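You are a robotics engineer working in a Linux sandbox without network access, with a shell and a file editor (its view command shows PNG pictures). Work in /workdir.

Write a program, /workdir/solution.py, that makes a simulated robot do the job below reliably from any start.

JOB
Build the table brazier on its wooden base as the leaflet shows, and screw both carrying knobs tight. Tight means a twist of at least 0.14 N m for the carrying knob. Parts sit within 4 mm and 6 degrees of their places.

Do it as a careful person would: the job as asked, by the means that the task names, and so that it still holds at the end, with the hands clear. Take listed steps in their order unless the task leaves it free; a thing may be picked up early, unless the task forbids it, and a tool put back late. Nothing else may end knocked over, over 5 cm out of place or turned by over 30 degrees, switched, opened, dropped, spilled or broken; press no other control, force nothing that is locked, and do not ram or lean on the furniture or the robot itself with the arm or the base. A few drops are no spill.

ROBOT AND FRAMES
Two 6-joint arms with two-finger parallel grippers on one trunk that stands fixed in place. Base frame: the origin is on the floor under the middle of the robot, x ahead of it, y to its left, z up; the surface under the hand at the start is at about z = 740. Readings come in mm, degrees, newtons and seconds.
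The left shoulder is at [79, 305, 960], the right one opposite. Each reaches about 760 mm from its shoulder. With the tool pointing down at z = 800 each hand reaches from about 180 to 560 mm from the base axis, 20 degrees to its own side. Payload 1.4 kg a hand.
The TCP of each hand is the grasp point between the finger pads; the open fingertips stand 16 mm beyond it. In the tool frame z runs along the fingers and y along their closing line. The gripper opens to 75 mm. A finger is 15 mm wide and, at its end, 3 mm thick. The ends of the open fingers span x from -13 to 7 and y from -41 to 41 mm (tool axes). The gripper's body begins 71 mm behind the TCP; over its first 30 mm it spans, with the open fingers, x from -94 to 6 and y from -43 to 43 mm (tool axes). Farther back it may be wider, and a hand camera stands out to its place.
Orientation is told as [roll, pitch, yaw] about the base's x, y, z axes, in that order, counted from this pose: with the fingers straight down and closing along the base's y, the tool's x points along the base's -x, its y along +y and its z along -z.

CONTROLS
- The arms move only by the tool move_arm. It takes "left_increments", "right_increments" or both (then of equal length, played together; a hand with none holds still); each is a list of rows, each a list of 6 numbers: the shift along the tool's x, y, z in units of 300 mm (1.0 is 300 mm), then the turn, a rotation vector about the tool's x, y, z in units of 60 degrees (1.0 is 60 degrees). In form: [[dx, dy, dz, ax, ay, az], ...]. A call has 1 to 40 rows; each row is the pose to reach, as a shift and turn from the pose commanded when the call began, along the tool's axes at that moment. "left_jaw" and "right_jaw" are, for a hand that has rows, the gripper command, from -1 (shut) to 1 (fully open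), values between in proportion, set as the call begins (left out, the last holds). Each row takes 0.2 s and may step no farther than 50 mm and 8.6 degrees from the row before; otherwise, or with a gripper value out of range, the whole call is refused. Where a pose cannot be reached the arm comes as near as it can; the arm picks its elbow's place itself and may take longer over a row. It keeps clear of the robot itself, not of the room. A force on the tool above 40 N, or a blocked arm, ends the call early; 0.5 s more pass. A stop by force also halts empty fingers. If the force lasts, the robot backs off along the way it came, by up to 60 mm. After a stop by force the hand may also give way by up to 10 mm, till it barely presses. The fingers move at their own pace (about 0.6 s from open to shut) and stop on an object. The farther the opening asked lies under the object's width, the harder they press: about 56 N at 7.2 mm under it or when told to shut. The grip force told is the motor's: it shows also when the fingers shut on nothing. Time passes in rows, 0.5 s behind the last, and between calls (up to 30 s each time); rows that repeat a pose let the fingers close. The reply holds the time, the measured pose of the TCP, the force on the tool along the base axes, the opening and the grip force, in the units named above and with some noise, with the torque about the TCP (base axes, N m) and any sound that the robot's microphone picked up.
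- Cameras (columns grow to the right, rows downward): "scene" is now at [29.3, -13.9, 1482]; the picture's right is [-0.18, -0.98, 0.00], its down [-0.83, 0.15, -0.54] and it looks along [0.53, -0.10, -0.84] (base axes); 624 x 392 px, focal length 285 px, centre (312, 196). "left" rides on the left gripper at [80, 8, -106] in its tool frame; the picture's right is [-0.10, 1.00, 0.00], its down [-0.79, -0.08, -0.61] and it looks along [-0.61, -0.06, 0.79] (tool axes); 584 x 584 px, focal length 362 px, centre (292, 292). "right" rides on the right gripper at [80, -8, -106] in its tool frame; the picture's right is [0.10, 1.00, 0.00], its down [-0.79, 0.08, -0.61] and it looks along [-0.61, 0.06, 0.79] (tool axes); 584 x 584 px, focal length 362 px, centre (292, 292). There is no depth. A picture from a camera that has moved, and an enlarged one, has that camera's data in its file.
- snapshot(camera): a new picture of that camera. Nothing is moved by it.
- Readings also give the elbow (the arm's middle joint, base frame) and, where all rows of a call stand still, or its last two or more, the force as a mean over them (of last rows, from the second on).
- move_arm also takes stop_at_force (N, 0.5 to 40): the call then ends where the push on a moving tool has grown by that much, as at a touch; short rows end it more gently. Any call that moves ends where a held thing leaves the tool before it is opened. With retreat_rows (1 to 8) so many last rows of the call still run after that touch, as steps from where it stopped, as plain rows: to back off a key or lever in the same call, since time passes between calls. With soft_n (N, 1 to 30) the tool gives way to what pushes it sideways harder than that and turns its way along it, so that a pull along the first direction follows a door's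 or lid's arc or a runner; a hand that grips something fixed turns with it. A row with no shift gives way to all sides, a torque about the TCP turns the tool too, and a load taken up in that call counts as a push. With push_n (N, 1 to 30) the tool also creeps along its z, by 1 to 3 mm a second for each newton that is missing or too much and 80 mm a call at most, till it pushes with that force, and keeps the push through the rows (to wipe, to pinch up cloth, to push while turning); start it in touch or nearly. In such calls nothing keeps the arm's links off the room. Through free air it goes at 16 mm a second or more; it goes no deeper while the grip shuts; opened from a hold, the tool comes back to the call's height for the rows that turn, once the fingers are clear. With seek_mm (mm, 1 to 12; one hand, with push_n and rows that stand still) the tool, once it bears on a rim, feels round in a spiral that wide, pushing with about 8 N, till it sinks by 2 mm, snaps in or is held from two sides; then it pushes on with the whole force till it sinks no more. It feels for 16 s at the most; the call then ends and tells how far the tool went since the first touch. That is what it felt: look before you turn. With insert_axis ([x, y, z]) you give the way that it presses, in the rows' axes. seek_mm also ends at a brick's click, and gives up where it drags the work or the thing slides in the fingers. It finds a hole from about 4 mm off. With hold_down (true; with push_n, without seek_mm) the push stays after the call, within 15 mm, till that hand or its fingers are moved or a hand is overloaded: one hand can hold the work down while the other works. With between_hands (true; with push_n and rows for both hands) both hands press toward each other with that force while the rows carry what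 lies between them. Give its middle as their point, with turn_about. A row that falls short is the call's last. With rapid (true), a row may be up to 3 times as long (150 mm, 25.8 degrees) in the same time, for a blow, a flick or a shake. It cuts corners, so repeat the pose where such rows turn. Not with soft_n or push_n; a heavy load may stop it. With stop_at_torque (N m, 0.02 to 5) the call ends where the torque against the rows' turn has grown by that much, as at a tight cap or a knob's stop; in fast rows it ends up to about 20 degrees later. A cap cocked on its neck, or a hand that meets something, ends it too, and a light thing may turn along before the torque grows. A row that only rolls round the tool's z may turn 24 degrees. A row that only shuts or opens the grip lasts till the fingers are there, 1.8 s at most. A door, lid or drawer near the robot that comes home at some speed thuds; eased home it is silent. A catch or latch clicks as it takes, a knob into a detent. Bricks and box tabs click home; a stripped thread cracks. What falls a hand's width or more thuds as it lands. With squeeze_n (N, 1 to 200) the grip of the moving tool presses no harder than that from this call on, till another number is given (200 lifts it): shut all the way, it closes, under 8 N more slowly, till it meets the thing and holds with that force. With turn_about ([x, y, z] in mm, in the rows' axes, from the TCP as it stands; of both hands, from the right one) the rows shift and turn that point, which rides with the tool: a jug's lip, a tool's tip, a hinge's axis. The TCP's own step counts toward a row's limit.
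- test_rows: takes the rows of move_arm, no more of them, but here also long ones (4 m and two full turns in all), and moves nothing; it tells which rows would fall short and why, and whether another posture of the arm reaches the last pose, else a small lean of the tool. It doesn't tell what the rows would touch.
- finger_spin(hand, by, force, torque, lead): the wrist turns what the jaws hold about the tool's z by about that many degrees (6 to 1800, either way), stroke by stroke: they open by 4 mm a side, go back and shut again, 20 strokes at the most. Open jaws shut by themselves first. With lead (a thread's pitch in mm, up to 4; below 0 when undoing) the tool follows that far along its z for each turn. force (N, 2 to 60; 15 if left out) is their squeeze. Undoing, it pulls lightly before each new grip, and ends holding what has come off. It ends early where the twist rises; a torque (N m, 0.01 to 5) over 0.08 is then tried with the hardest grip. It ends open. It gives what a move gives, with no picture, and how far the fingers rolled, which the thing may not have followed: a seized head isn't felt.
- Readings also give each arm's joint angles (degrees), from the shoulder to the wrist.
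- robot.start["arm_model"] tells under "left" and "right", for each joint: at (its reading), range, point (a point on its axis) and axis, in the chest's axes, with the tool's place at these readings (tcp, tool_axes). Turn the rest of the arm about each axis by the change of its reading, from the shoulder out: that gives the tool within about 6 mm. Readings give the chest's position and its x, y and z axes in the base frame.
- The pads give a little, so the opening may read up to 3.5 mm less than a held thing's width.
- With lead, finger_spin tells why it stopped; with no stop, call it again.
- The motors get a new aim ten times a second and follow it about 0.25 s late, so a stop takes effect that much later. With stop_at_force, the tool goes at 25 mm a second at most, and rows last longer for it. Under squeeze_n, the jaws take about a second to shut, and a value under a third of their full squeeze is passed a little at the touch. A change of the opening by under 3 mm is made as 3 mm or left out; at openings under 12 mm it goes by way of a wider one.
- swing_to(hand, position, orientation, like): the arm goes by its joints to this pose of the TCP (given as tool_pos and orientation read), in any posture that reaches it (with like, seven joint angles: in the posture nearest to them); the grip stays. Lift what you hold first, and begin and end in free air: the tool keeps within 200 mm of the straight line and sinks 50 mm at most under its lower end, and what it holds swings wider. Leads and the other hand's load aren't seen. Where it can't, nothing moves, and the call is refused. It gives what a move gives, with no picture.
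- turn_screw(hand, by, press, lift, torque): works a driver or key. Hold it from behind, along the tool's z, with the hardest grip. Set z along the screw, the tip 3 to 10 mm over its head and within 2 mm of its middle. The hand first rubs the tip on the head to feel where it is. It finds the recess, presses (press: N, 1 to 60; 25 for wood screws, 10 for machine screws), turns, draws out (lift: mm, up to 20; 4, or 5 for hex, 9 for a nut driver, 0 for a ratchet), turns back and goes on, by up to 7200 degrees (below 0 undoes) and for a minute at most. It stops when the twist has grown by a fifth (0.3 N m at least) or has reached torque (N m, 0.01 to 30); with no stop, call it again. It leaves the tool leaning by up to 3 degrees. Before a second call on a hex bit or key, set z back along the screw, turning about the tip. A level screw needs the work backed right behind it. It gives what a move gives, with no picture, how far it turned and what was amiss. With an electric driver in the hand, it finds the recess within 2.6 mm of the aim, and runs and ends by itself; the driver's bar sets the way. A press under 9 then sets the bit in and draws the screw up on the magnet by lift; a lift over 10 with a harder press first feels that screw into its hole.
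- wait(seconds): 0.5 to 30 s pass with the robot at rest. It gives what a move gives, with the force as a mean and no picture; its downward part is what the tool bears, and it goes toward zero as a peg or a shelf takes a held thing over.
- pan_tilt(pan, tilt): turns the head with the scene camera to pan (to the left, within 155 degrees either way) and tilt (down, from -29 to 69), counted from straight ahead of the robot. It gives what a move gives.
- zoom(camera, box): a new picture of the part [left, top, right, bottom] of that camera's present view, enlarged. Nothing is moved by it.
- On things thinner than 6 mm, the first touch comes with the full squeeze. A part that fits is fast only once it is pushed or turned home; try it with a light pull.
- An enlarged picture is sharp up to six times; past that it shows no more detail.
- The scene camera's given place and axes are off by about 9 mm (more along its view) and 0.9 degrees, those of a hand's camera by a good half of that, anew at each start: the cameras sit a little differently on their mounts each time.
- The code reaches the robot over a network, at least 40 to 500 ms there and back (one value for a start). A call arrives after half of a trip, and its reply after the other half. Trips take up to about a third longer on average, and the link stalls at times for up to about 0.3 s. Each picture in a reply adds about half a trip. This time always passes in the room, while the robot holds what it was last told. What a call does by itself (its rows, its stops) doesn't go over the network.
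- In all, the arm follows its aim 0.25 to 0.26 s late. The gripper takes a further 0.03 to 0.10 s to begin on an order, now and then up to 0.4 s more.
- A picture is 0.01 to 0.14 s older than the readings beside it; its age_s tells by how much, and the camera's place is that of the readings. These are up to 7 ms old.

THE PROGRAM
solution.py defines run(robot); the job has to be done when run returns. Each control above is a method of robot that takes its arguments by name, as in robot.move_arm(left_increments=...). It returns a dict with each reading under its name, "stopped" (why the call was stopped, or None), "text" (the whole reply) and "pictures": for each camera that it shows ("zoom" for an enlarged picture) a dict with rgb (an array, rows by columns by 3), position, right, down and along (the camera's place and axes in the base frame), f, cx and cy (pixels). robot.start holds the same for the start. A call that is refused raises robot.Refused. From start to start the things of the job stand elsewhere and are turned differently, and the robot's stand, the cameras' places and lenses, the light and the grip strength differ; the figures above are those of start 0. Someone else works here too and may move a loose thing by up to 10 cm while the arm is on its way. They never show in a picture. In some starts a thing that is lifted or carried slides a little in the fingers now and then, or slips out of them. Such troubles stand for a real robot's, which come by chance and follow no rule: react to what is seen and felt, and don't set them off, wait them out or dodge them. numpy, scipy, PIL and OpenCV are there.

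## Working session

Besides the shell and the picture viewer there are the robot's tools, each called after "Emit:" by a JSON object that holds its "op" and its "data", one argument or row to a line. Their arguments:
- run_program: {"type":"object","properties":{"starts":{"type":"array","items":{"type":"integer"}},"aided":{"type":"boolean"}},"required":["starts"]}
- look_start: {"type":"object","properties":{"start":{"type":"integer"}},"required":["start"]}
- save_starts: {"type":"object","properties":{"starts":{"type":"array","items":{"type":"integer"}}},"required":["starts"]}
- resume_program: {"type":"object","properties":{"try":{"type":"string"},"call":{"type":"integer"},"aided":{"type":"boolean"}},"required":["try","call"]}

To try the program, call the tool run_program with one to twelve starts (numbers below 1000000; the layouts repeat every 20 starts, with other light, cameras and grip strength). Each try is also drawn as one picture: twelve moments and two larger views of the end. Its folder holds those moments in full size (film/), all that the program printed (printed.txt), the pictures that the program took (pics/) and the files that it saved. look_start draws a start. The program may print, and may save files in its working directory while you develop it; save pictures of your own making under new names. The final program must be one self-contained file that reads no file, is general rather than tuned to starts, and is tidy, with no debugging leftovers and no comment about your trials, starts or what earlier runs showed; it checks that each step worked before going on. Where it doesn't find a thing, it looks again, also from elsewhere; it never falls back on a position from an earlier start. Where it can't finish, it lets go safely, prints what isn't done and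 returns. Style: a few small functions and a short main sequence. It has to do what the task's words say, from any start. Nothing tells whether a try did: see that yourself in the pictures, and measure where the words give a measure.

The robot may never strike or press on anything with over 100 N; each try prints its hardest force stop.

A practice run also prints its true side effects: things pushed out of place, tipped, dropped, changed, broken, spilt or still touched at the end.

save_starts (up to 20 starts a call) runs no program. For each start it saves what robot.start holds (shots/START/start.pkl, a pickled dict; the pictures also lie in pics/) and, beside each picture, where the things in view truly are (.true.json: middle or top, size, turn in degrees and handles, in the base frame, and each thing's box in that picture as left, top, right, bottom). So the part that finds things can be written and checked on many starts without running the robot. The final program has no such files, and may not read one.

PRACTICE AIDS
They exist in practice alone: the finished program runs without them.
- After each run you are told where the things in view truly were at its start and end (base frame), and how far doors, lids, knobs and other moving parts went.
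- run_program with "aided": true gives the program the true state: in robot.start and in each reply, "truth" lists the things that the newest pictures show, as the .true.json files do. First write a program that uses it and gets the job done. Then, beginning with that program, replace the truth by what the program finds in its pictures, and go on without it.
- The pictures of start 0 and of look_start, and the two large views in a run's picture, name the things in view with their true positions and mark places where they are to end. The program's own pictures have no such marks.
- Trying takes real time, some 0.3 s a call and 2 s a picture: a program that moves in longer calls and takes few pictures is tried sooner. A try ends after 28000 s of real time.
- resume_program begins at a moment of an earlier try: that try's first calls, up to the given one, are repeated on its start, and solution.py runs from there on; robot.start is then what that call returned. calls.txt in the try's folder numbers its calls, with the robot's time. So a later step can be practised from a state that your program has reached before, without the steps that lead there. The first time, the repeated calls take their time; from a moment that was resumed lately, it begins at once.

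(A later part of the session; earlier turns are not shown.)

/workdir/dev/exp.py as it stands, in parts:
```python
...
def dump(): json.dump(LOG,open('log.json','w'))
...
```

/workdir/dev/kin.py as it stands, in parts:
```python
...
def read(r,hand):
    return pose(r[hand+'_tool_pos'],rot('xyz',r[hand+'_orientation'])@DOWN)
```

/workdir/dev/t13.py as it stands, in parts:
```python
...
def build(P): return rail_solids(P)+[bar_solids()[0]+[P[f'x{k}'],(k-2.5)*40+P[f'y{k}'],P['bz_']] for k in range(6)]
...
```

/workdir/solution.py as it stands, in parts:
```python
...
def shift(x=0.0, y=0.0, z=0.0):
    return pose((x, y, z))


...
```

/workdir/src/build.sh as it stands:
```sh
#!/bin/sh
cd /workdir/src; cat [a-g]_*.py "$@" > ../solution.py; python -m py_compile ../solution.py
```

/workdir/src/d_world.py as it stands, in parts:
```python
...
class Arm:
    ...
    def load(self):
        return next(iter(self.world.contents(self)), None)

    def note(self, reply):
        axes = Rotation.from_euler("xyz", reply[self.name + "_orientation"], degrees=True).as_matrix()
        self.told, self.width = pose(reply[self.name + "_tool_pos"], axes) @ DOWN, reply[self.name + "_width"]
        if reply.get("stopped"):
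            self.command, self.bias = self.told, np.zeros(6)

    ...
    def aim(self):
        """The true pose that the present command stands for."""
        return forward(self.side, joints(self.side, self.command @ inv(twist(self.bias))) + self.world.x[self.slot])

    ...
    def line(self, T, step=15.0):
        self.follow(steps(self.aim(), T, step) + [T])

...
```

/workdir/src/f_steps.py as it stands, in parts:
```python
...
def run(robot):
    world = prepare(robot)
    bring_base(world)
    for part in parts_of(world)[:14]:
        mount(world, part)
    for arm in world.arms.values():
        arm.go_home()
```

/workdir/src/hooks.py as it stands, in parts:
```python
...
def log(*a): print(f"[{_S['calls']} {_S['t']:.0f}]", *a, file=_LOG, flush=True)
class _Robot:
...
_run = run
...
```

```bash
cd /workdir; cat src/e_search.py src/f_steps.py src/hooks.py
```

```text
# ---------------------------------------------------------------- searching the table

CELL = 3.0
MAP_X, MAP_Y = np.arange(100, 820, CELL), np.arange(-750, 750, CELL)


def from_above(world, height):
    """The head's picture laid flat on a level over the table: log brightness, warmth and greenness
    against the table's own colour."""
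    view = world.overview
    points = box(MAP_X, MAP_Y, [TABLE + height]).reshape(len(MAP_X), len(MAP_Y), 3)
    uv = np.float32(view.project(move(inv(world.camera(view)), points)))
    tone = cv2.remap(view.tone, uv, None, cv2.INTER_LINEAR, borderMode=cv2.BORDER_REPLICATE)
    tone[..., 0] = np.log(tone[..., 0])
    return np.moveaxis(tone - np.median(tone[60:180, 100:400], axis=(0, 1)), 2, 0)


def ramp(values, zero, one):
    return np.clip((values - zero) / (one - zero), 0, 1)


def spots(score, inside, around, yaws):
    """Poses, best first, where the score is high in the rectangles `inside` and low in the rest of `around`."""
    reach = int(norm(around) / CELL) + 1
    grid = box(*[np.arange(-reach, reach + 1) * CELL] * 2, [0]).reshape(2 * reach + 1, -1, 3)
    matches = []
    for yaw in yaws:
        x, y = np.abs(move(turn("z", -yaw), grid)).transpose(2, 0, 1)[:2]
        high = np.any([(x0 <= x) & (x <= x1) & (y <= y1) for x0, x1, y1 in inside], 0)
        low = (x <= around[0]) & (y <= around[1]) & ~high
        matches.append(cv2.filter2D(np.float32(score), -1, np.float32(high / high.sum() - low / low.sum())))
    best, which = np.max(matches, 0), np.argmax(matches, 0)
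    found = []
    while best.max() > 0.2 and len(found) < 8:
        i, j = np.unravel_index(best.argmax(), best.shape)
        found.append(on_table(MAP_X[i], MAP_Y[j], yaws[which[i, j]]))
        cv2.circle(best, (int(j), int(i)), int(1.3 * min(around) / CELL), 0, -1)
    return found


def candidates(world, body):
    """Poses at which the colours suggest this kind of thing."""
    light, warm, green = from_above(world, {"carrying knob": 28, "plate rack": 45}.get(body.name, 22))
    across = range(-180, 0, 4)
    if body.name == "base":
        return spots(ramp(warm, 0.1, 0.6), [(120, 175, 96)], (195, 116), across)
    if body.name == "bar rack":
        return spots(ramp(warm, 0.05, 0.4), [(0, 80, 112)], (110, 135), across)
    if body.name == "plate rack":
        plates = spots(ramp(green, 0.08, 0.25), [(0, 120, 35)], (150, 70), across)
        return [T @ turn("z", flip) @ shift(y=-46) for T in plates for flip in (0, 180)]
    if body.name == "firebrick":
        return spots(ramp(warm, 0.05, 0.3) * ramp(green, -0.04, 0), [(0, 48, 27)], (60, 39), range(-180, 0, 6))
    return spots(ramp(warm, 0.05, 0.25) * ramp(light, 0.3, -0.1), [(0, 15, 15)], (30, 30), [0])


def find(world, body, known):
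    """Searches the head's picture for a thing, clear of the known ones, and checks it in an enlargement."""
    for T in candidates(world, body):
        centre = move(T, [(0, 0, 10)])
        if any(other.gap(world.pose(other), centre)[0] < 8 for other in known):
            continue
        world.put(body, T, doubt=18 if body.name == "plate rack" else 7)
        try:
            return world.measure(world.zoom(T, body.half.max() + 30), body)
        except Trouble:
            continue
    raise Trouble(f"no {body.name} is to be seen")


def table_edges(world):
    """Front, right and left edge of the table: the first long lines beyond the things on it."""
    tone = from_above(world, 0)
    points = np.vstack([move(world.pose(body), body.points) for body in world.bodies])
    (i0, i1), (j0, j1) = (np.searchsorted(axis, (v.min(), v.max())) for axis, v in zip((MAP_X, MAP_Y), points.T))
    along_x, along_y = (norm(np.roll(tone, 2, axis) - np.roll(tone, -2, axis), axis=0) for axis in (1, 2))
    front = np.flatnonzero(np.median(along_x[:i0, j0:j1], axis=1) > 0.12)
    sides = np.flatnonzero(np.median(along_y[i0:i1], axis=0) > 0.1)
    return (MAP_X[max(front, default=i0)], MAP_Y[max(sides[sides < j0], default=j0)],
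            MAP_Y[min(sides[sides > j1], default=j1)])


# ---------------------------------------------------------------- the parts and their places

HALF_TURNS = [np.eye(4), turn("z", 180)]


class Part(Body):
    """grip: height of the TCP in the part; rise: how far it must rise to leave its place on the base."""

    def __init__(self, name, shape, size, grip, rise, side, turns=HALF_TURNS, bottom=0.0):
        super().__init__(name, shape, size, bottom)
        self.grip, self.rise, self.side, self.turns = grip, rise, side, turns
        self.play, self.place = (3, 1.5, 1, 1.5, 0.7, 0.7), None

    def grasp(self, tilt):
        """The tool's pose in the part's frame."""
        return shift(z=self.grip) @ DOWN @ turn("y", tilt)


def make_things(world):
    brick = shape_of((YELLOW, [block(48.5, 27, 0, 22)]))
    bar = shape_of((PLAIN, [lathe((5, -120), (5, 120), n=16)[:, [2, 0, 1]]]))
    knob = shape_of((BROWN, [lathe((11, 0), (8.4, 19.4)), lathe((14, 19.4), (16, 21), (16, 33), (12, 37))]), spacing=1.5)
    rolls = [T @ turn("x", roll) for T in HALF_TURNS for roll in range(-40, 41, 5)]
    world.base = world.add(Body("base", base_shape(), (350, 192, 30)))
    plate_rack = world.add(Body("plate rack", plate_rack_shape(), (140, 184, 30)))
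    bar_rack = world.add(Body("bar rack", bar_rack_shape(), (160, 224, 27)))
    bricks = [Part("firebrick", brick, (97, 54, 22), 24, 22, side) for side in (1, 1, -1, -1)]
    plates = ([Part("end plate", end_plate_shape(), (172, 3, 84), 76, 22, 1) for _ in range(2)]
              + [Part("side plate", side_plate_shape(), (240, 3, 62), 56, 75, 1) for _ in range(2)])
    bars = [Part("grill bar", bar, (240, 10, 10), 3, 12, -1, rolls, bottom=-5) for _ in range(6)]
    knobs = [Part("carrying knob", knob, (32, 32, 37), 36, 16, side, [turn("z", a) for a in range(0, 360, 15)])
             for side in (1, -1)]
    for k, plate in enumerate(plates):
        plate.holder, plate.rel = plate_rack, shift(0, 46 * k - 69, 10)
    for k, part in enumerate(bars):
        part.holder, part.rel = bar_rack, shift(0, 40 * k - 100, 27)
    places = ([shift(u, v, 24) for u in (-50.5, 50.5) for v in (35, -35)]
              + [shift(u, 0, 24) @ turn("z", 90) for u in (106, -106)] + [shift(0, v, 33) for v in (74, -74)]
              + [shift(0, 57.5 - 23 * k, 106) for k in range(6)] + [shift(u, 0, 22) for u in (-150, 150)])
    for part, place in zip(bricks + plates + bars + knobs, places):
        world.add(part).place = place


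def parts_of(world, *names):
    return [body for body in world.bodies if isinstance(body, Part) and (not names or body.name in names)]


def survey(world):
    """Clears the head's view, finds everything and shares the loose parts between the hands."""
    world.look_over()
    known = []
    for body in world.contents(None):
        find(world, body, known)
        known += [body] + world.contents(body)
    for name in ("firebrick", "carrying knob"):
        parts = parts_of(world, name)
        slots = sorted((part.slot for part in parts), key=lambda slot: -world.x[slot[1]])
        for part, slot in zip(parts, slots):
            part.slot = slot
    world.table = table_edges(world)


def calibrate(world, arm):
    """Looks at the base from a few sides, which tells the filter the joints' offsets."""
    target = move(world.pose(world.base), (-60 * arm.side, 0, 25))
    for yaw, tilt in ((25, 15), (70, 0), (-10, 25), (45, 0)):
        axes = turn("z", -yaw * arm.side) @ DOWN @ turn("y", -tilt)
        arm.travel(pose(target) @ axes @ shift(60, 0, -140))
        world.measure(arm.look(), world.base)
    arm.go_home()


# ---------------------------------------------------------------- taking and setting down

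def ease(world, arm, part, T, tilt, rise, opening):
    """How well the hand can hold the part at T and `rise` above it: joint freedom and room round it."""
    tool = T @ part.grasp(tilt)
    score = min(arm.freedom(tool), arm.freedom(shift(z=rise) @ tool), 8)
    if score > 0:
        points = move(tool, hand_points(opening))
        score = min(score, world.gap(points, without=[part, part.holder, world.base]).min() - 2)
    return score - 0.1 * np.degrees(np.arccos(min(1, T[2, 2])))


def best_turn(world, arm, part, T, tilt, rise, opening, turns):
    return max(((ease(world, arm, part, T @ S, tilt, rise, opening), S) for S in turns), key=lambda pair: pair[0])


def opening_for(part):
    return min(75, 2 * part.half[1] + (12 if part.name == "grill bar" else 22))


def plan_grip(world, arm, part, goal=None, rise=25):
    """The tilt of the hand and the turns of the part that suit both its pose and the goal, if any do."""
    plans = []
    for tilt in (0, -8, -16, -24, 8, 16) if part.name != "carrying knob" else (0,):
        score, here = best_turn(world, arm, part, world.pose(part), tilt, 24, opening_for(part), part.turns)
        there = None
        if goal is not None and score > -4:
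            turns = [S for S in part.turns if S[2, 2] > 0.99]
            later, there = best_turn(world, arm, part, goal, tilt, rise, 2 * part.half[1] + 8, turns)
            score = min(score, later) + 0.2 * max(score, later)
        plans.append((score - 0.1 * abs(tilt), tilt, here, there))
    score, *plan = max(plans, key=lambda plan: plan[0])
    return plan if score > -4 else None


def pick(world, arm, part, tilt, here):
    """Looks twice on the way down, grips the part and lifts it."""
    grasp = here @ part.grasp(tilt)
    for other in world.arms.values():
        if other is not arm:
            other.go_home()
    arm.jaws(75)
    arm.travel(shift(z=65) @ world.pose(part) @ grasp)
    T = world.locate(arm.look(), part, doubt=6)
    arm.line(arm.drawn_in(shift(z=part.middle[2] + part.half[2] - part.grip + 28) @ T @ grasp))
    T = world.locate(arm.look(), part)
    arm.jaws(opening_for(part))
    arm.settle(arm.drawn_in(shift(z=24) @ T @ grasp), 2)
    arm.settle(T @ grasp, 1.3, step=8)
    arm.jaws(0)
    if not -4.5 < arm.width - 2 * part.half[1] < 2.5 or arm.width < 0.8:
        raise Trouble(f"the {part.name} was not gripped")
    off = between(arm.pose, T @ grasp) * (1, 0, 1, 0, 1, 0)
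    part.holder, part.rel = arm, twist(off) @ inv(part.grasp(tilt))
    arm.settle(arm.drawn_in(shift(z=30) @ arm.pose), 3, step=6)


def check_grip(arm, view):
    """Measures how the part lies between the fingers and masks it in the view."""
    part = arm.load
    if not -4.5 < arm.width - 2 * part.half[1] < 2.5:
        raise Trouble(f"the {part.name} has left the fingers")
    shape = part.shape.untinted().placed(part.rel)
    M, _, share = fit(view, shape, arm.mount, spread(2, 0.4, 2, 0.3, 1.5, 0.3), view.mask)
    if share > FOUND:
        part.rel = inv(arm.mount) @ M @ part.rel
    view.mask = view.covered(part.shape.solids, arm.mount @ part.rel)
    return view


def let_go(world, arm, holder):
    """Hands the part's weight over, opens the fingers a little and draws them up."""
    part = arm.load
    arm.bias = np.zeros(6)
    arm.line(arm.pose)
    T = arm.pose @ part.rel
    arm.jaws(2 * part.half[1] + 8)
    if holder:
        part.holder, part.rel = holder, inv(world.pose(holder)) @ T
    else:
        world.put(part, T, doubt=3)
    arm.line(arm.drawn_in(shift(z=32) @ arm.aim()), 8)


def set_down(world, arm, spot):
    part = arm.load
    arm.travel(shift(z=25) @ spot @ inv(part.rel))
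    check_grip(arm, arm.look())
    arm.settle(shift(z=8) @ spot @ inv(part.rel), 2)
    arm.line(shift(z=-4) @ spot @ inv(part.rel), 4)
    let_go(world, arm, None)
    world.measure(arm.look(), part)


# ---------------------------------------------------------------- bringing things into reach

def free_spots(world, part, near, reserved):
    """Places on the table with room round them, those near a point first."""
    front, right, left = world.table
    grid = box(np.arange(front + 25, 560, 10), np.arange(right + 90, left - 90, 10), [TABLE])
    options = []
    for yaw in (0, 90):
        points = grid[:, None] + move(turn("z", yaw), part.points)
        room = np.min([world.gap(points, without=[part])] + [body.gap(T, points) for body, T in reserved], 0).min(1)
        cost = norm(grid[:, :2] - near, axis=1) - 6 * np.minimum(room, 40)
        fits = (room > 14) & (points[..., 0].min(1) > front + 8)
        options += [(c, on_table(x, y, yaw)) for c, (x, y, _) in zip(cost[fits], grid[fits])]
    return [T for _, T in sorted(options, key=lambda option: option[0])]


def in_the_way(world, part, reserved):
    points = move(world.pose(part), part.points)
    return any(body.gap(T, points).min() < 12 for body, T in reserved)


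def move_aside(world, part, reserved):
    """Moves a loose part out of the reserved room and into reach of the hand that is to fit it."""
    own, other = world.arms[part.side], world.arms[-part.side]
    for _ in range(3):
        reached = plan_grip(world, own, part)
        if reached and not in_the_way(world, part, reserved):
            return
        arm = own if reached else other
        wanted = free_spots(world, part, (330, 380 * part.side), reserved) if reached else free_spots(world, part, (300, 0), [])
        spot, plan = next(((T, plan) for T in wanted[:300:3] if (plan := plan_grip(world, arm, part, T))), (None, None))
        if not plan:
            break
        pick(world, arm, part, *plan[:2])
        set_down(world, arm, spot @ plan[2])
    raise Trouble(f"there is no room for a {part.name}")


def sweep(world, body, goal):
    """The room that a thing and its contents pass through when it slides to the goal."""
    way = [world.pose(body)] + steps(world.pose(body), goal, 20)
    return [(body, T) for T in way] + [(part, T @ part.rel) for T in way for part in world.contents(body)]


def way_is_clear(world, body, goal):
    """Whether the slide keeps on the table and away from the base and the racks."""
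    skip = [b for b in world.bodies if body in (b, b.holder) or isinstance(b, Part) and b.holder is None]
    gaps = [world.gap(move(T, b.points), skip).min() for b, T in sweep(world, body, goal)]
    now = min(world.gap(move(world.pose(b), b.points), skip).min() for b in [body] + world.contents(body))
    return min(gaps) > min(12, now - 1) and move(goal, body.points)[:, 0].min() > world.table[0] - 10


def handle(world, arm, body, goal):
    """Where on the base or a rack the hand can grip it for this slide, and how wide the grip is."""
    points, width = {"base": ([(-106 * arm.side, -33, 48)], 12), "bar rack": ([(-67, -108, 30), (67, -108, 30)], 16),
                     "plate rack": ([(-48, -77, 32), (48, -77, 32)], 24)}[body.name]
    options = []
    for point, tilt in product(points, (10, 20, 28, 34, 40)):
        grasp = pose(point) @ turn("z", 90) @ DOWN @ turn("y", -tilt)
        tools = [T @ grasp for T in (world.pose(body), goal, shift(z=25) @ world.pose(body))]
        room = world.gap(move(tools[0], hand_points(width + 24)), [body]).min()
        options.append((min(*map(arm.freedom, tools), room, 8) - 0.05 * tilt, grasp))
    score, grasp = max(options, key=lambda option: option[0])
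    return (grasp, width) if score > -2.5 else None


def slide(world, body, goal, arms):
    """Grips the base or a rack with those hands that reach it and slides it to the goal."""
    grips = {arm: grip for arm in arms if (grip := handle(world, arm, body, goal))}
    if not grips:
        raise Trouble(f"the {body.name} is out of reach")
    for arm in world.arms.values():
        if arm not in grips:
            arm.go_home()
    for arm, (grasp, width) in grips.items():
        arm.jaws(width + 30)
        arm.travel(shift(z=50) @ world.pose(body) @ grasp)
        T = world.measure(arm.look(), body, doubt=6)
        arm.settle(arm.drawn_in(shift(z=25) @ T @ grasp), 2)
        arm.settle(T @ grasp, 1.5, step=8)
        arm.jaws(0)
        if abs(arm.width - width + 1) > 4:
            raise Trouble(f"the {body.name} was not gripped")
    aim = now = world.pose(body)
    grasps = {arm: inv(now) @ arm.pose for arm in grips}
    for _ in range(4):
        way = steps(aim, aim @ twist(between(now, goal)), 9, 2)[:40]
        aim = way[-1]
        reply = world.robot.move_arm(**{k: v for arm in grips for k, v in arm.rows([T @ grasps[arm] for T in way]).items()})
        for arm in grips:
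            arm.note(reply)
        seen = np.mean([between(goal, arm.pose @ inv(grasps[arm])) for arm in grips], 0)
        now = goal @ twist(seen * (1, 1, 0, 0, 0, 1))
        if reply["stopped"] or norm(seen[:2]) < 5:
            break
    world.put(body, now, doubt=6)
    for arm in grips:
        arm.bias = np.zeros(6)
        arm.line(arm.pose)
    for arm, (grasp, width) in grips.items():
        arm.jaws(width + 24)
        arm.line(arm.drawn_in(shift(z=50) @ arm.aim()))
        world.measure(arm.look(), body)


def bring_base(world):
    """Slides the base to where both hands can work on all of it."""
    base = world.base
    options = [(abs(x - 385) + abs(y - 30) + 3 * abs(yaw + 90), on_table(x, y, yaw))
               for x, y, yaw in product(range(385, 440, 10), range(-20, 90, 10), (-96, -90, -84))]
    goal = next((T for _, T in sorted(options, key=lambda option: option[0]) if way_is_clear(world, base, T)), None)
    if goal is None:
        raise Trouble("there is no room to bring the base into reach")
    reserved = sweep(world, base, goal)
    for part in sorted(world.contents(None)[3:], key=lambda part: (part.name != "firebrick", -abs(world.pose(part)[1, 3]))):
        move_aside(world, part, reserved)
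    for _ in range(3):
        slide(world, base, goal, world.arms.values())
        if norm(between(world.pose(base), goal) * (1, 1, 0, 0, 0, 3)) < 14:
            return
    raise Trouble("the base did not slide into reach")


def bring_rack(world, arm, part):
    """Slides the part's rack nearer, by no more than its last part needs."""
    rack, start = part.holder, world.pose(part.holder)
    last = world.contents(rack)[-1]
    options = [(norm((dx, dy, 2 * yaw)), shift(-dx, dy) @ start @ turn("z", yaw))
               for dx, dy, yaw in product(range(10, 200, 10), range(-60, 61, 20), (-10, 0, 10))]
    for _, goal in sorted(options, key=lambda option: option[0]):
        T = shift(x=10) @ goal @ last.rel
        if best_turn(world, arm, last, T, 0, 24, 0, last.turns)[0] > -3 and way_is_clear(world, rack, goal):
            reserved = sweep(world, rack, goal)
            for loose in world.contents(None)[3:]:
                if in_the_way(world, loose, reserved):
                    move_aside(world, loose, reserved)
            return slide(world, rack, goal, [arm])
    raise Trouble(f"there is no room to bring the {rack.name} into reach")


# ---------------------------------------------------------------- fitting the parts

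def lower(arm, seat, top):
    """Lowers the part from `top` above its seat, stirring it where it catches; gives the height left."""
    part = arm.load
    for height in np.linspace(top, -3, int(top / 8) + 2)[1:]:
        arm.line(seat @ shift(z=height) @ inv(part.rel), 3)
        for radius in (1.5, 3, 4.5, 0):
            left = between(seat, arm.pose @ part.rel)[2]
            if left < max(height, -2) + 4:
                break
            if not radius:
                return left
            circle = [turn("z", a) @ shift(radius) @ turn("z", -a + radius / 3 * np.sin(np.radians(2 * a)))
                      for a in range(0, 720, 45)] + [np.eye(4)]
            arm.follow([seat @ S @ shift(z=height) @ inv(part.rel) for S in circle])
    return left


def insert(world, arm, place):
    """Lines the held part up over its place by sight and lowers it in."""
    part = arm.load
    arm.travel(world.pose(world.base) @ place @ shift(z=part.rise + 18) @ inv(part.rel))
    for _ in range(4):
        for height in (part.rise + 10, part.rise + 4):
            view = check_grip(arm, arm.look())
            seat = world.measure(view, world.base) @ place
            corners = move(part.rel, block(*part.half[:2], 0, 0))
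            arm.settle(seat @ shift(z=height) @ inv(part.rel), 1.1, corners)
        if lower(arm, seat, height) < 2:
            return
        arm.settle(seat @ shift(z=part.rise + 12) @ inv(part.rel), 3, step=6)
    raise Trouble(f"a {part.name} does not go into its place")


def mount(world, part):
    arm = world.arms[part.side]
    goal = world.pose(world.base) @ part.place
    if part.holder and not plan_grip(world, arm, part):
        bring_rack(world, arm, part)
    plan = plan_grip(world, arm, part, goal, part.rise + 10)
    if not plan:
        raise Trouble(f"a {part.name} is out of reach")
    pick(world, arm, part, *plan[:2])
    insert(world, arm, part.place @ plan[2])
    let_go(world, arm, world.base)
    part.rel = part.place @ plan[2]
    arm.jaws(75)
    world.locate(arm.look(), part)


def prepare(robot):
    world = World(robot)
    robot.pan_tilt(pan=0, tilt=56)
    for arm in world.arms.values():
        arm.line(shift(z=20) @ arm.aim())
        arm.line(arm.home, 30)
        arm.find_camera()
    make_things(world)
    survey(world)
    for arm in world.arms.values():
        calibrate(world, arm)
    return world


def run(robot):
    world = prepare(robot)
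    bring_base(world)
    for part in parts_of(world)[:14]:
        mount(world, part)
    for arm in world.arms.values():
        arm.go_home()


# ================= development hooks (not part of the final program)
import pickle, time, traceback, functools
from PIL import Image
np.set_printoptions(precision=1, suppress=True, linewidth=200)
_LOG = open("log.txt", "w"); _S = dict(calls=0, t=0, pic=0, world=None, fit=0, truth={})
def log(*a): print(f"[{_S['calls']} {_S['t']:.0f}]", *a, file=_LOG, flush=True)
class _Robot:
    def __init__(s, r): s._r = r; s.start = r.start; s.Refused = r.Refused
    def __getattr__(s, k):
        f = getattr(s._r, k)
        def call(**kw):
            r = f(**kw); _S["calls"] += 1; _S["t"] = r.get("time_s", _S["t"]); _S["reply"] = r
            if r.get("stopped"): log("STOP", r["stopped"])
            for l in r["text"].split("\n"):
                if any(w in l for w in ("sound", "heard", "thud", "click", "crack", "short", "slip")): log("TEXT", l[:200])
            if r.get("truth"): _S["truth"] = r["truth"]
            return r
        return call
_vinit = View.__init__
def _vi(self, picture, arm=None): _vinit(self, picture, arm); self.rgb = picture["rgb"]; self.n = _S["calls"]
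View.__init__ = _vi
_fit = fit
def fit(view, shape, M, cov, mask, screen=None):
    t = time.process_time(); r = _fit(view, shape, M, cov, mask, screen); _S["fit"] += 1
    line = Outline(view, shape, r[0], mask, screen)
    im = np.uint8(255 * np.clip(view.rgb / 255 * 1.3, 0, 1) ** .8); im[mask > 0] = im[mask > 0] * (.7, .7, 1)
    for p in Outline(view, shape, M, mask, screen).uv[::3]: im[pixel(mask, p)] = (255, 0, 0)
    for p in line.uv: im[pixel(mask, p)] = (0, 255, 0)
    cv2.putText(im, f"{_S['fit']} {r[2]:.2f}", (4, 16), 0, .6, (255, 255, 0), 1)
    if SAVE: Image.fromarray(im).save(f"f{_S['fit']:03d}.jpg", quality=88)
    log(f"   fit {_S['fit']} n={len(shape.solids)} share {r[2]:.2f} w {line.weight.sum():.0f} d", between(M, r[0]), "sd", np.sqrt(np.diag(r[1])), f"{time.process_time() - t:.1f}s")
    return r
SAVE = True
def _name(a): return a.name if hasattr(a, "name") else (np.r_[a[:3, 3], yaw_of(a)].round() if getattr(a, "shape", 0) == (4, 4) else round(a, 1) if isinstance(a, (int, float)) else "")
def _wrap(f, after=None):
    @functools.wraps(f)
    def g(*a, **k):
        log(f.__name__, *[_name(x) for x in a])
        try: r = f(*a, **k)
        except Trouble as e: log("  TROUBLE in", f.__name__, e); raise
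        if after: log("  ->", f.__name__, *after(r, *a))
        return r
    return g
def _save(tag):
    w = _S["world"]; r, o = w.robot, w.overview; w.robot = None; o.maps = {}
    pickle.dump(w, open(f"state_{_S['calls']}.pkl", "wb")); w.robot = r; log("CHECKPOINT", tag, _S["calls"])
_settle = Arm.settle
def _st(self, T, tolerance=1.0, points=((0, 0, 0),), step=15.0):
    n = _S["calls"]; _settle(self, T, tolerance, points, step)
    log(f"   settle {_S['calls'] - n} err", between(T, self.pose), "bias", self.bias, "q", self.angles(T).round())
Arm.settle = _st
_winit = World.__init__
def _wi(self, robot): _winit(self, robot); _S["world"] = self
World.__init__ = _wi
find = _wrap(find, lambda r, *a: [_name(r)])
survey = _wrap(survey, lambda r, w: [np.array(w.table)])
calibrate = _wrap(calibrate, lambda r, w, a: [w.x[a.slot], np.sqrt(np.diag(w.cov))[a.slot], between(a.told_mount, a.mount)])
pick = _wrap(pick, lambda r, w, a, *_: [a.width, between(DOWN, a.load.rel)])
set_down = _wrap(set_down); slide = _wrap(slide, lambda r, w, b, *a: [_name(w.pose(b))]); bring_rack = _wrap(bring_rack)
lower = _wrap(lower, lambda r, a, seat, *_: [round(r, 1), between(seat, a.pose @ a.load.rel)])
insert = _wrap(insert)
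_mount = _wrap(mount, lambda r, w, p: [min((between(p.place @ S, p.rel) for S in p.turns), key=norm)])
def mount(w, p): _save(p.name); return _mount(w, p)
_run = run
def run(robot):
    try: (RESUME if "RESUME" in globals() else _run)(_Robot(robot))
    except Exception: traceback.print_exc(limit=-3); log(traceback.format_exc())
    log("cpu", time.process_time())
```

```bash
cd /workdir/runs/010*; ls | head -80 | tr '\n' ' '; echo; grep -v "fit " log.txt | head -90; head -c 1500 calls.txt
```

```text
calls.txt f001.jpg f002.jpg f003.jpg f004.jpg f005.jpg f006.jpg f007.jpg f008.jpg f009.jpg f010.jpg f011.jpg f012.jpg f013.jpg f014.jpg f015.jpg f016.jpg f017.jpg f018.jpg f019.jpg f020.jpg f021.jpg f022.jpg f023.jpg f024.jpg f025.jpg f026.jpg f027.jpg f028.jpg f029.jpg f030.jpg f031.jpg f032.jpg f033.jpg f034.jpg f035.jpg f036.jpg f037.jpg film film.png log.txt pics printed.txt solution.py state_124.pkl 
[12 16] TEXT right hand out of reach, approached as far as the arm can: row 2 (row 2: joint 4 at its end (1 is at the shoulder); short by 12.0 mm and 0.0 degrees)
[21 27] survey 
[22 27] find  base 
[23 27]   -> find [538.  41. 740. -96.]
[23 27] find  plate rack 
[24 27]   -> find [568. 379. 740. -81.]
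[24 27] find  bar rack 
[25 27]   -> find [ 510. -320.  740. -103.]
[25 27] find  firebrick 
[26 27]   -> find [ 303. -195.  740.  174.]
[26 27] find  firebrick 
[27 27]   -> find [ 325.  109.  740. -102.]
[27 27] find  firebrick 
[28 27]   -> find [ 294. -344.  740.  -97.]
[28 27] find  firebrick 
[29 27]   -> find [329. 454. 740. -40.]
[29 27] find  carrying knob 
[30 27]   -> find [318. 278. 740.  -0.]
[30 27] find  carrying knob 
[31 27]   -> find [306. -17. 740.  -0.]
[31 27]   -> survey [ 241. -624.  687.]
[31 27] calibrate  left
[40 75]   -> calibrate [ 0.4 -0.5  1.6  1.5  0.3  2. ] [0.3 0.4 0.6 0.4 0.2 0.5] [-1.7  1.1 -0.  -0.  -0.6  0. ]
[40 75] calibrate  right
[49 113]   -> calibrate [ 0.2 -0.2  0.6  1.5  0.3 -3. ] [0.3 0.4 0.7 0.4 0.2 0.6] [-0.5  0.2  2.   0.1 -0.7  0.1]
[49 113] pick  left firebrick 0 [0. 0. 0. 0.]
[56 127]    settle 1 err [-0.3  0.5 -1.6  0.  -0.3 -0.4] bias [0. 0. 0. 0. 0. 0.] q [-44.  31.  97.  49.  -1.  57.]
[58 130]    settle 2 err [-0.1 -0.5 -0.1  0.3  0.  -0. ] bias [ 0.8 -0.3  1.9 -0.   0.2  0.2] q [-44.  34.  99.  45.  -1.  57.]
[61 134]    settle 2 err [ 1.6  0.3  2.2  0.2  0.2 -0.1] bias [-1.3  2.1 -5.  -0.6 -0.1  0.2] q [-44.  30.  97.  51.  -0.  57.]
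[61 134]   -> pick 53.6 [ -0.1   0.  -22.9   0.    0.1   0. ]
[61 134] set_down  left [406. 316. 740.  90.]
[66 145]    settle 3 err [-0.7 -0.   0.6 -0.1 -0.2  0.1] bias [ 1.  -3.9 -2.7  0.8  0.6 -0. ] q [ 10.  34.  97.  47.   0. -82.]
[71 152] pick  right carrying knob 0 [0. 0. 0. 0.]
[81 176]    settle 3 err [-0.7  0.   3.   0.2  0.1  0.1] bias [ -0.9   0.5 -10.5   0.1  -0.1   0.1] q [44. 39. 81. 58. -0. 48.]
[84 180]    settle 3 err [ 0.8  0.4  1.5  0.  -0.  -0. ] bias [ 1.2 -1.8 -8.4  0.3  0.2  0. ] q [44. 42. 82. 54. -0. 48.]
[87 184]    settle 2 err [-0.5 -1.7  1.7  0.1 -0.1  0.1] bias [ -0.2   0.4 -14.   -0.1  -0.2   0. ] q [44. 38. 80. 59. -0. 48.]
[87 184]   -> pick 30.4 [  0.2   0.  -34.4   0.    0.1   0. ]
[87 184] set_down  right [ 296. -454.  740.    0.]
[91 194]    settle 2 err [-1.3  1.1 -1.2  0.1 -0.3  0.1] bias [  2.   -0.3 -11.7  -0.1  -0.   -0. ] q [-29.  26. 107.  44.  -0. -26.]
[96 200] slide  base [385.  30. 740. -90.] 
[101 213]    settle 2 err [ 1.2 -0.2  1.  -0.   0.3 -0.3] bias [ 1.1 -0.4  3.  -0.1  0.4 -0.1] q [-19.  54.  49.  65.  -2. -14.]
[102 215]    settle 1 err [-1.3 -0.7 -0.9 -0.   0.3 -0.3] bias [ 1.1 -0.4  3.  -0.1  0.4 -0.1] q [-19.  56.  51.  61.  -2. -14.]
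[110 231]    settle 4 err [ 0.9 -0.2  1.4  0.1 -0.2  0. ] bias [ -1.1   1.  -13.1   0.2  -0.2   0. ] q [28. 57. 44. 69.  5. 37.]
[113 235]    settle 3 err [ 0.8  0.4  0.1  0.1 -0.2 -0.2] bias [ 0.2  0.8 -9.3  0.2  0.2 -0.3] q [28. 58. 47. 65.  5. 37.]
[124 254]   -> slide [385.  29. 740. -90.]
[124 254] Traceback (most recent call last):
  File "solution.py", line 1214, in run
    try: (RESUME if "RESUME" in globals() else _run)(_Robot(robot))
         ~~~~~~~~~~~~~~~~~~~~~~~~~~~~~~~~~~~~~~~~~~~^^^^^^^^^^^^^^^
  File "solution.py", line 1144, in run
    mount(world, part)
    ~~~~~^^^^^^^^^^^^^
  File "solution.py", line 1211, in mount
    def mount(w, p): _save(p.name); return _mount(w, p)
                     ~~~~~^^^^^^^^
  File "solution.py", line 1194, in _save
    pickle.dump(w, open(f"state_{_S['calls']}.pkl", "wb")); w.robot = r; log("CHECKPOINT", tag, _S["calls"])
    ~~~~~~~~~~~^^^^^^^^^^^^^^^^^^^^^^^^^^^^^^^^^^^^^^^^^^^
_pickle.PicklingError: Can't pickle <class '<run_path>.World'>: import of module '<run_path>' failed

[124 254] cpu 19.49691498
1 1.2 s pan_tilt
2 2.6 s move_arm
3 5.7 s move_arm
4 7.2 s move_arm
5 7.3 s snapshot
6 9.5 s move_arm
7 9.8 s snapshot
8 11.8 s move_arm
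9 12.0 s snapshot
10 14.0 s move_arm
11 14.2 s snapshot
12 15.5 s move_arm
13 19.2 s move_arm
14 20.7 s move_arm
15 20.9 s snapshot
16 23.1 s move_arm
17 23.3 s snapshot
18 25.2 s move_arm
19 25.4 s snapshot
20 27.4 s move_arm
21 27.7 s snapshot
22 28.3 s snapshot
23 28.9 s zoom
24 30.0 s zoom
25 31.3 s zoom
26 32.3 s zoom
27 33.2 s zoom
28 34.0 s zoom
29 34.9 s zoom
30 35.6 s zoom
31 36.4 s zoom
32 42.4 s move_arm
33 42.5 s snapshot
34 49.0 s move_arm
35 49.2 s snapshot
36 58.6 s move_arm
37 58.8 s snapshot
38 67.5 s move_arm
39 67.7 s snapshot
40 75.3 s move_arm
41 81.8 s move_arm
42 82.0 s snapshot
43 88.2 s move_arm
44 88.4 s snapshot
45 97.0 s move_arm
46 97.2 s snapshot
47 104.8 s move_arm
48 105.0 s snapshot
49 113.0 s move_arm
50 115.5 s move_arm
51 121.8 s move_arm
52 122.0 s snapshot
53 123.9 s move_arm
54 124.1 s snapshot
55 126.0 s move_arm
56 127.1 s move_arm
57 128.8 s move_arm
58 129.8 s move_arm
59 131.5 s move_arm
60 133.4 s move_arm
61 134.4 s move_arm
62 141.6 s move_arm
63 141.8 s snapshot
64 143.4 s move_arm
65 144.3 s move_arm
66 145.2 s move_arm
67 146.9 s move_arm
68 148.1 s move_arm
69 150.1 s move_arm
70 152.0 s move_arm
71 152.3 s snapshot
72 159.9 s move_arm
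73 161.7 s move_arm
74 169.0 s move_arm
75 169.1 s snapshot
76 171.2 s move_arm
77 171.4 s snapshot
78 173.6 s move_arm
79 174.7 s move_arm
80 175.6 s move_ar
```

```bash
cd /workdir/src; python - <<'EOF'
import re
s=open('hooks.py').read()
s=s.replace('''def _save(tag):
    w = _S["world"]; r, o = w.robot, w.overview; w.robot = None; o.maps = {}
    pickle.dump(w, open(f"state_{_S['calls']}.pkl", "wb")); w.robot = r; log("CHECKPOINT", tag, _S["calls"])''',
'''import sys, types, zlib, base64, io, copyreg
class _P(pickle.Pickler):
    def persistent_id(s, o):
        if isinstance(o, type) and o.__name__ in ("World", "Arm", "Body", "Part", "Shape", "View"): return o.__name__
        if isinstance(o, _Robot): return "robot"
        if isinstance(o, View): return "none"
class _U(pickle.Unpickler):
    def persistent_load(s, k): return _S["robot"] if k == "robot" else None if k == "none" else globals()[k]
def _save(tag):
    b = io.BytesIO(); _P(b, 1).dump(_S["world"])
    open(f"state_{_S['calls']}.pkl", "wb").write(zlib.compress(b.getvalue())); log("CHECKPOINT", tag, _S["calls"])
def _load(robot, blob, calls):
    _S["robot"] = robot; _S["calls"] = calls
    w = _S["world"] = _U(io.BytesIO(zlib.decompress(base64.b64decode(blob)))).load()
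    return w''')
s=s.replace('''    try: (RESUME if "RESUME" in globals() else _run)(_Robot(robot))''','''    robot = _Robot(robot)
    try: RESUME(_load(robot, BLOB, CALLS)) if "RESUME" in globals() else _run(robot)''')
open('hooks.py','w').write(s)
s=open('f_steps.py').read()
s=s.replace("        arm.line(shift(z=20) @ arm.aim())\n","")
open('f_steps.py','w').write(s)
s=open('d_world.py').read()
s=s.replace('''        if reply.get("stopped"):
''','''        if reply.get("stopped") or f"{self.name} hand out of reach" in reply["text"]:
''')
open('d_world.py','w').write(s)
EOF
cat > /workdir/resume.py <<'EOF'
# usage: resume.py RUNNO CALL file_with_RESUME
import sys,glob,base64,subprocess
d=glob.glob(f'/workdir/runs/{int(sys.argv[1]):03d}_*')[0]
subprocess.run(['/workdir/src/build.sh','hooks.py'])
blob=base64.b64encode(open(f'{d}/state_{sys.argv[2]}.pkl','rb').read()).decode()
open('/workdir/solution.py','a').write(f'\nCALLS={sys.argv[2]}\n'+open(sys.argv[3]).read()+f'\nBLOB="{blob}"\n')
print(d.split('/')[-1],len(blob))
EOF
./build.sh hooks.py; python - <<'EOF'
import pickle
d=pickle.load(open('/workdir/shots/13/start.pkl','rb')); print(d.keys())
import runpy,io,os
os.chdir('/workdir/tmp')
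g=runpy.run_path('/workdir/solution.py')
g=g['_save'].__globals__
class R: 
    start=d; Refused=Exception
r=g['_Robot'](R())
w=g['World'](r); g['make_things'](w); g['_save']('x')
import base64
w2=g['_load'](r,base64.b64encode(open('state_0.pkl','rb').read()),0); print(w2.bodies[5].name, os.path.getsize('state_0.pkl'), w2.arms[1].world is w2)
EOF
```

```text
dict_keys(['stopped', 'text', 'time_s', 'left_tool_pos', 'left_orientation', 'left_wrist_force', 'left_wrist_torque', 'left_width', 'left_grip_force', 'left_joint angles', 'left_elbow', 'right_tool_pos', 'right_orientation', 'right_wrist_force', 'right_wrist_torque', 'right_width', 'right_grip_force', 'right_joint angles', 'right_elbow', 'chest position', 'chest axes', 'head pan, tilt', 'pictures', 'arm_model'])
firebrick 118958 True
```

Emit:
{"op": "run_program", "data": {
  "starts": [33]
}}

```text
start 33: the program ran to its end; ended at 1180 s after 613 calls; force stops 0; side effects: grill side1 is still touched; picture: runs/011_start33/film.png
truly, at the start (base frame, mm): brazier base middle [540.0, 36.0, 763.0], turned -97.0 degrees; firebrick middle [348.0, 450.0, 751.0], turned 139.0 degrees; firebrick middle [336.0, 105.0, 751.0], turned -103.0 degrees; firebrick middle [310.0, -198.0, 751.0], turned -6.0 degrees; firebrick middle [300.0, -346.0, 751.0], turned -97.0 degrees; notched end plate middle [506.0, 364.0, 792.0], turned -82.0 degrees; side plate middle [597.0, 377.0, 781.0], turned -82.0 degrees; notched end plate middle [551.0, 370.0, 792.0], turned -82.0 degrees; side plate middle [642.0, 383.0, 781.0], turned -82.0 degrees; grill bar middle [418.0, -300.0, 767.0], turned -103.0 degrees; grill bar middle [457.0, -309.0, 767.0], turned -103.0 degrees; grill bar middle [496.0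, -318.0, 767.0], turned -103.0 degrees; grill bar middle [535.0, -327.0, 767.0], turned -103.0 degrees; grill bar middle [574.0, -336.0, 767.0], turned -103.0 degrees; grill bar middle [613.0, -345.0, 767.0], turned -103.0 degrees; carrying knob middle [334.0, 275.0, 758.0], turned 90.0 degrees
truly, at the end (base frame, mm): brazier base middle [394.0, 28.0, 763.0], turned -90.0 degrees; firebrick middle [429.0, 78.0, 775.0], turned 90.0 degrees; firebrick middle [359.0, 79.0, 775.0], turned -90.0 degrees; firebrick middle [430.0, -23.0, 775.0], turned 90.0 degrees; firebrick middle [359.0, -22.0, 775.0], turned 90.0 degrees; notched end plate middle [393.0, -78.0, 806.0], turned -1.0 degrees; side plate middle [468.0, 27.0, 805.0], turned -90.0 degrees; notched end plate middle [395.0, 134.0, 806.0], turned -1.0 degrees; side plate middle [321.0, 33.0, 886.0], turned -90.0 degrees; grill bar middle [418.0, -300.0, 767.0], turned -103.0 degrees; grill bar middle [457.0, -309.0, 767.0], turned -103.0 degrees; grill bar middle [496.0, -318.0, 767.0], turned -103.0 degrees; grill bar middle [535.0, -327.0, 767.0], turned -103.0 degrees; grill bar middle [574.0, -336.0, 767.0], turned -103.0 degrees; grill bar middle [613.0, -345.0, 767.0], turned -103.0 degrees; carrying knob middle [325.0, -453.0, 758.0], turned 40.0 degrees
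Traceback (most recent call last):
  File "solution.py", line 1119, in mount
    insert(world, arm, part.place @ plan[2])
    ~~~~~~^^^^^^^^^^^^^^^^^^^^^^^^^^^^^^^^^^
  File "solution.py", line 1186, in g
    try: r = f(*a, **k)
             ~^^^^^^^^^
  File "solution.py", line 1107, in insert
    raise Trouble(f"a {part.name} does not go into its place")
<run_path>.Trouble: a side plate does not go into its place
```

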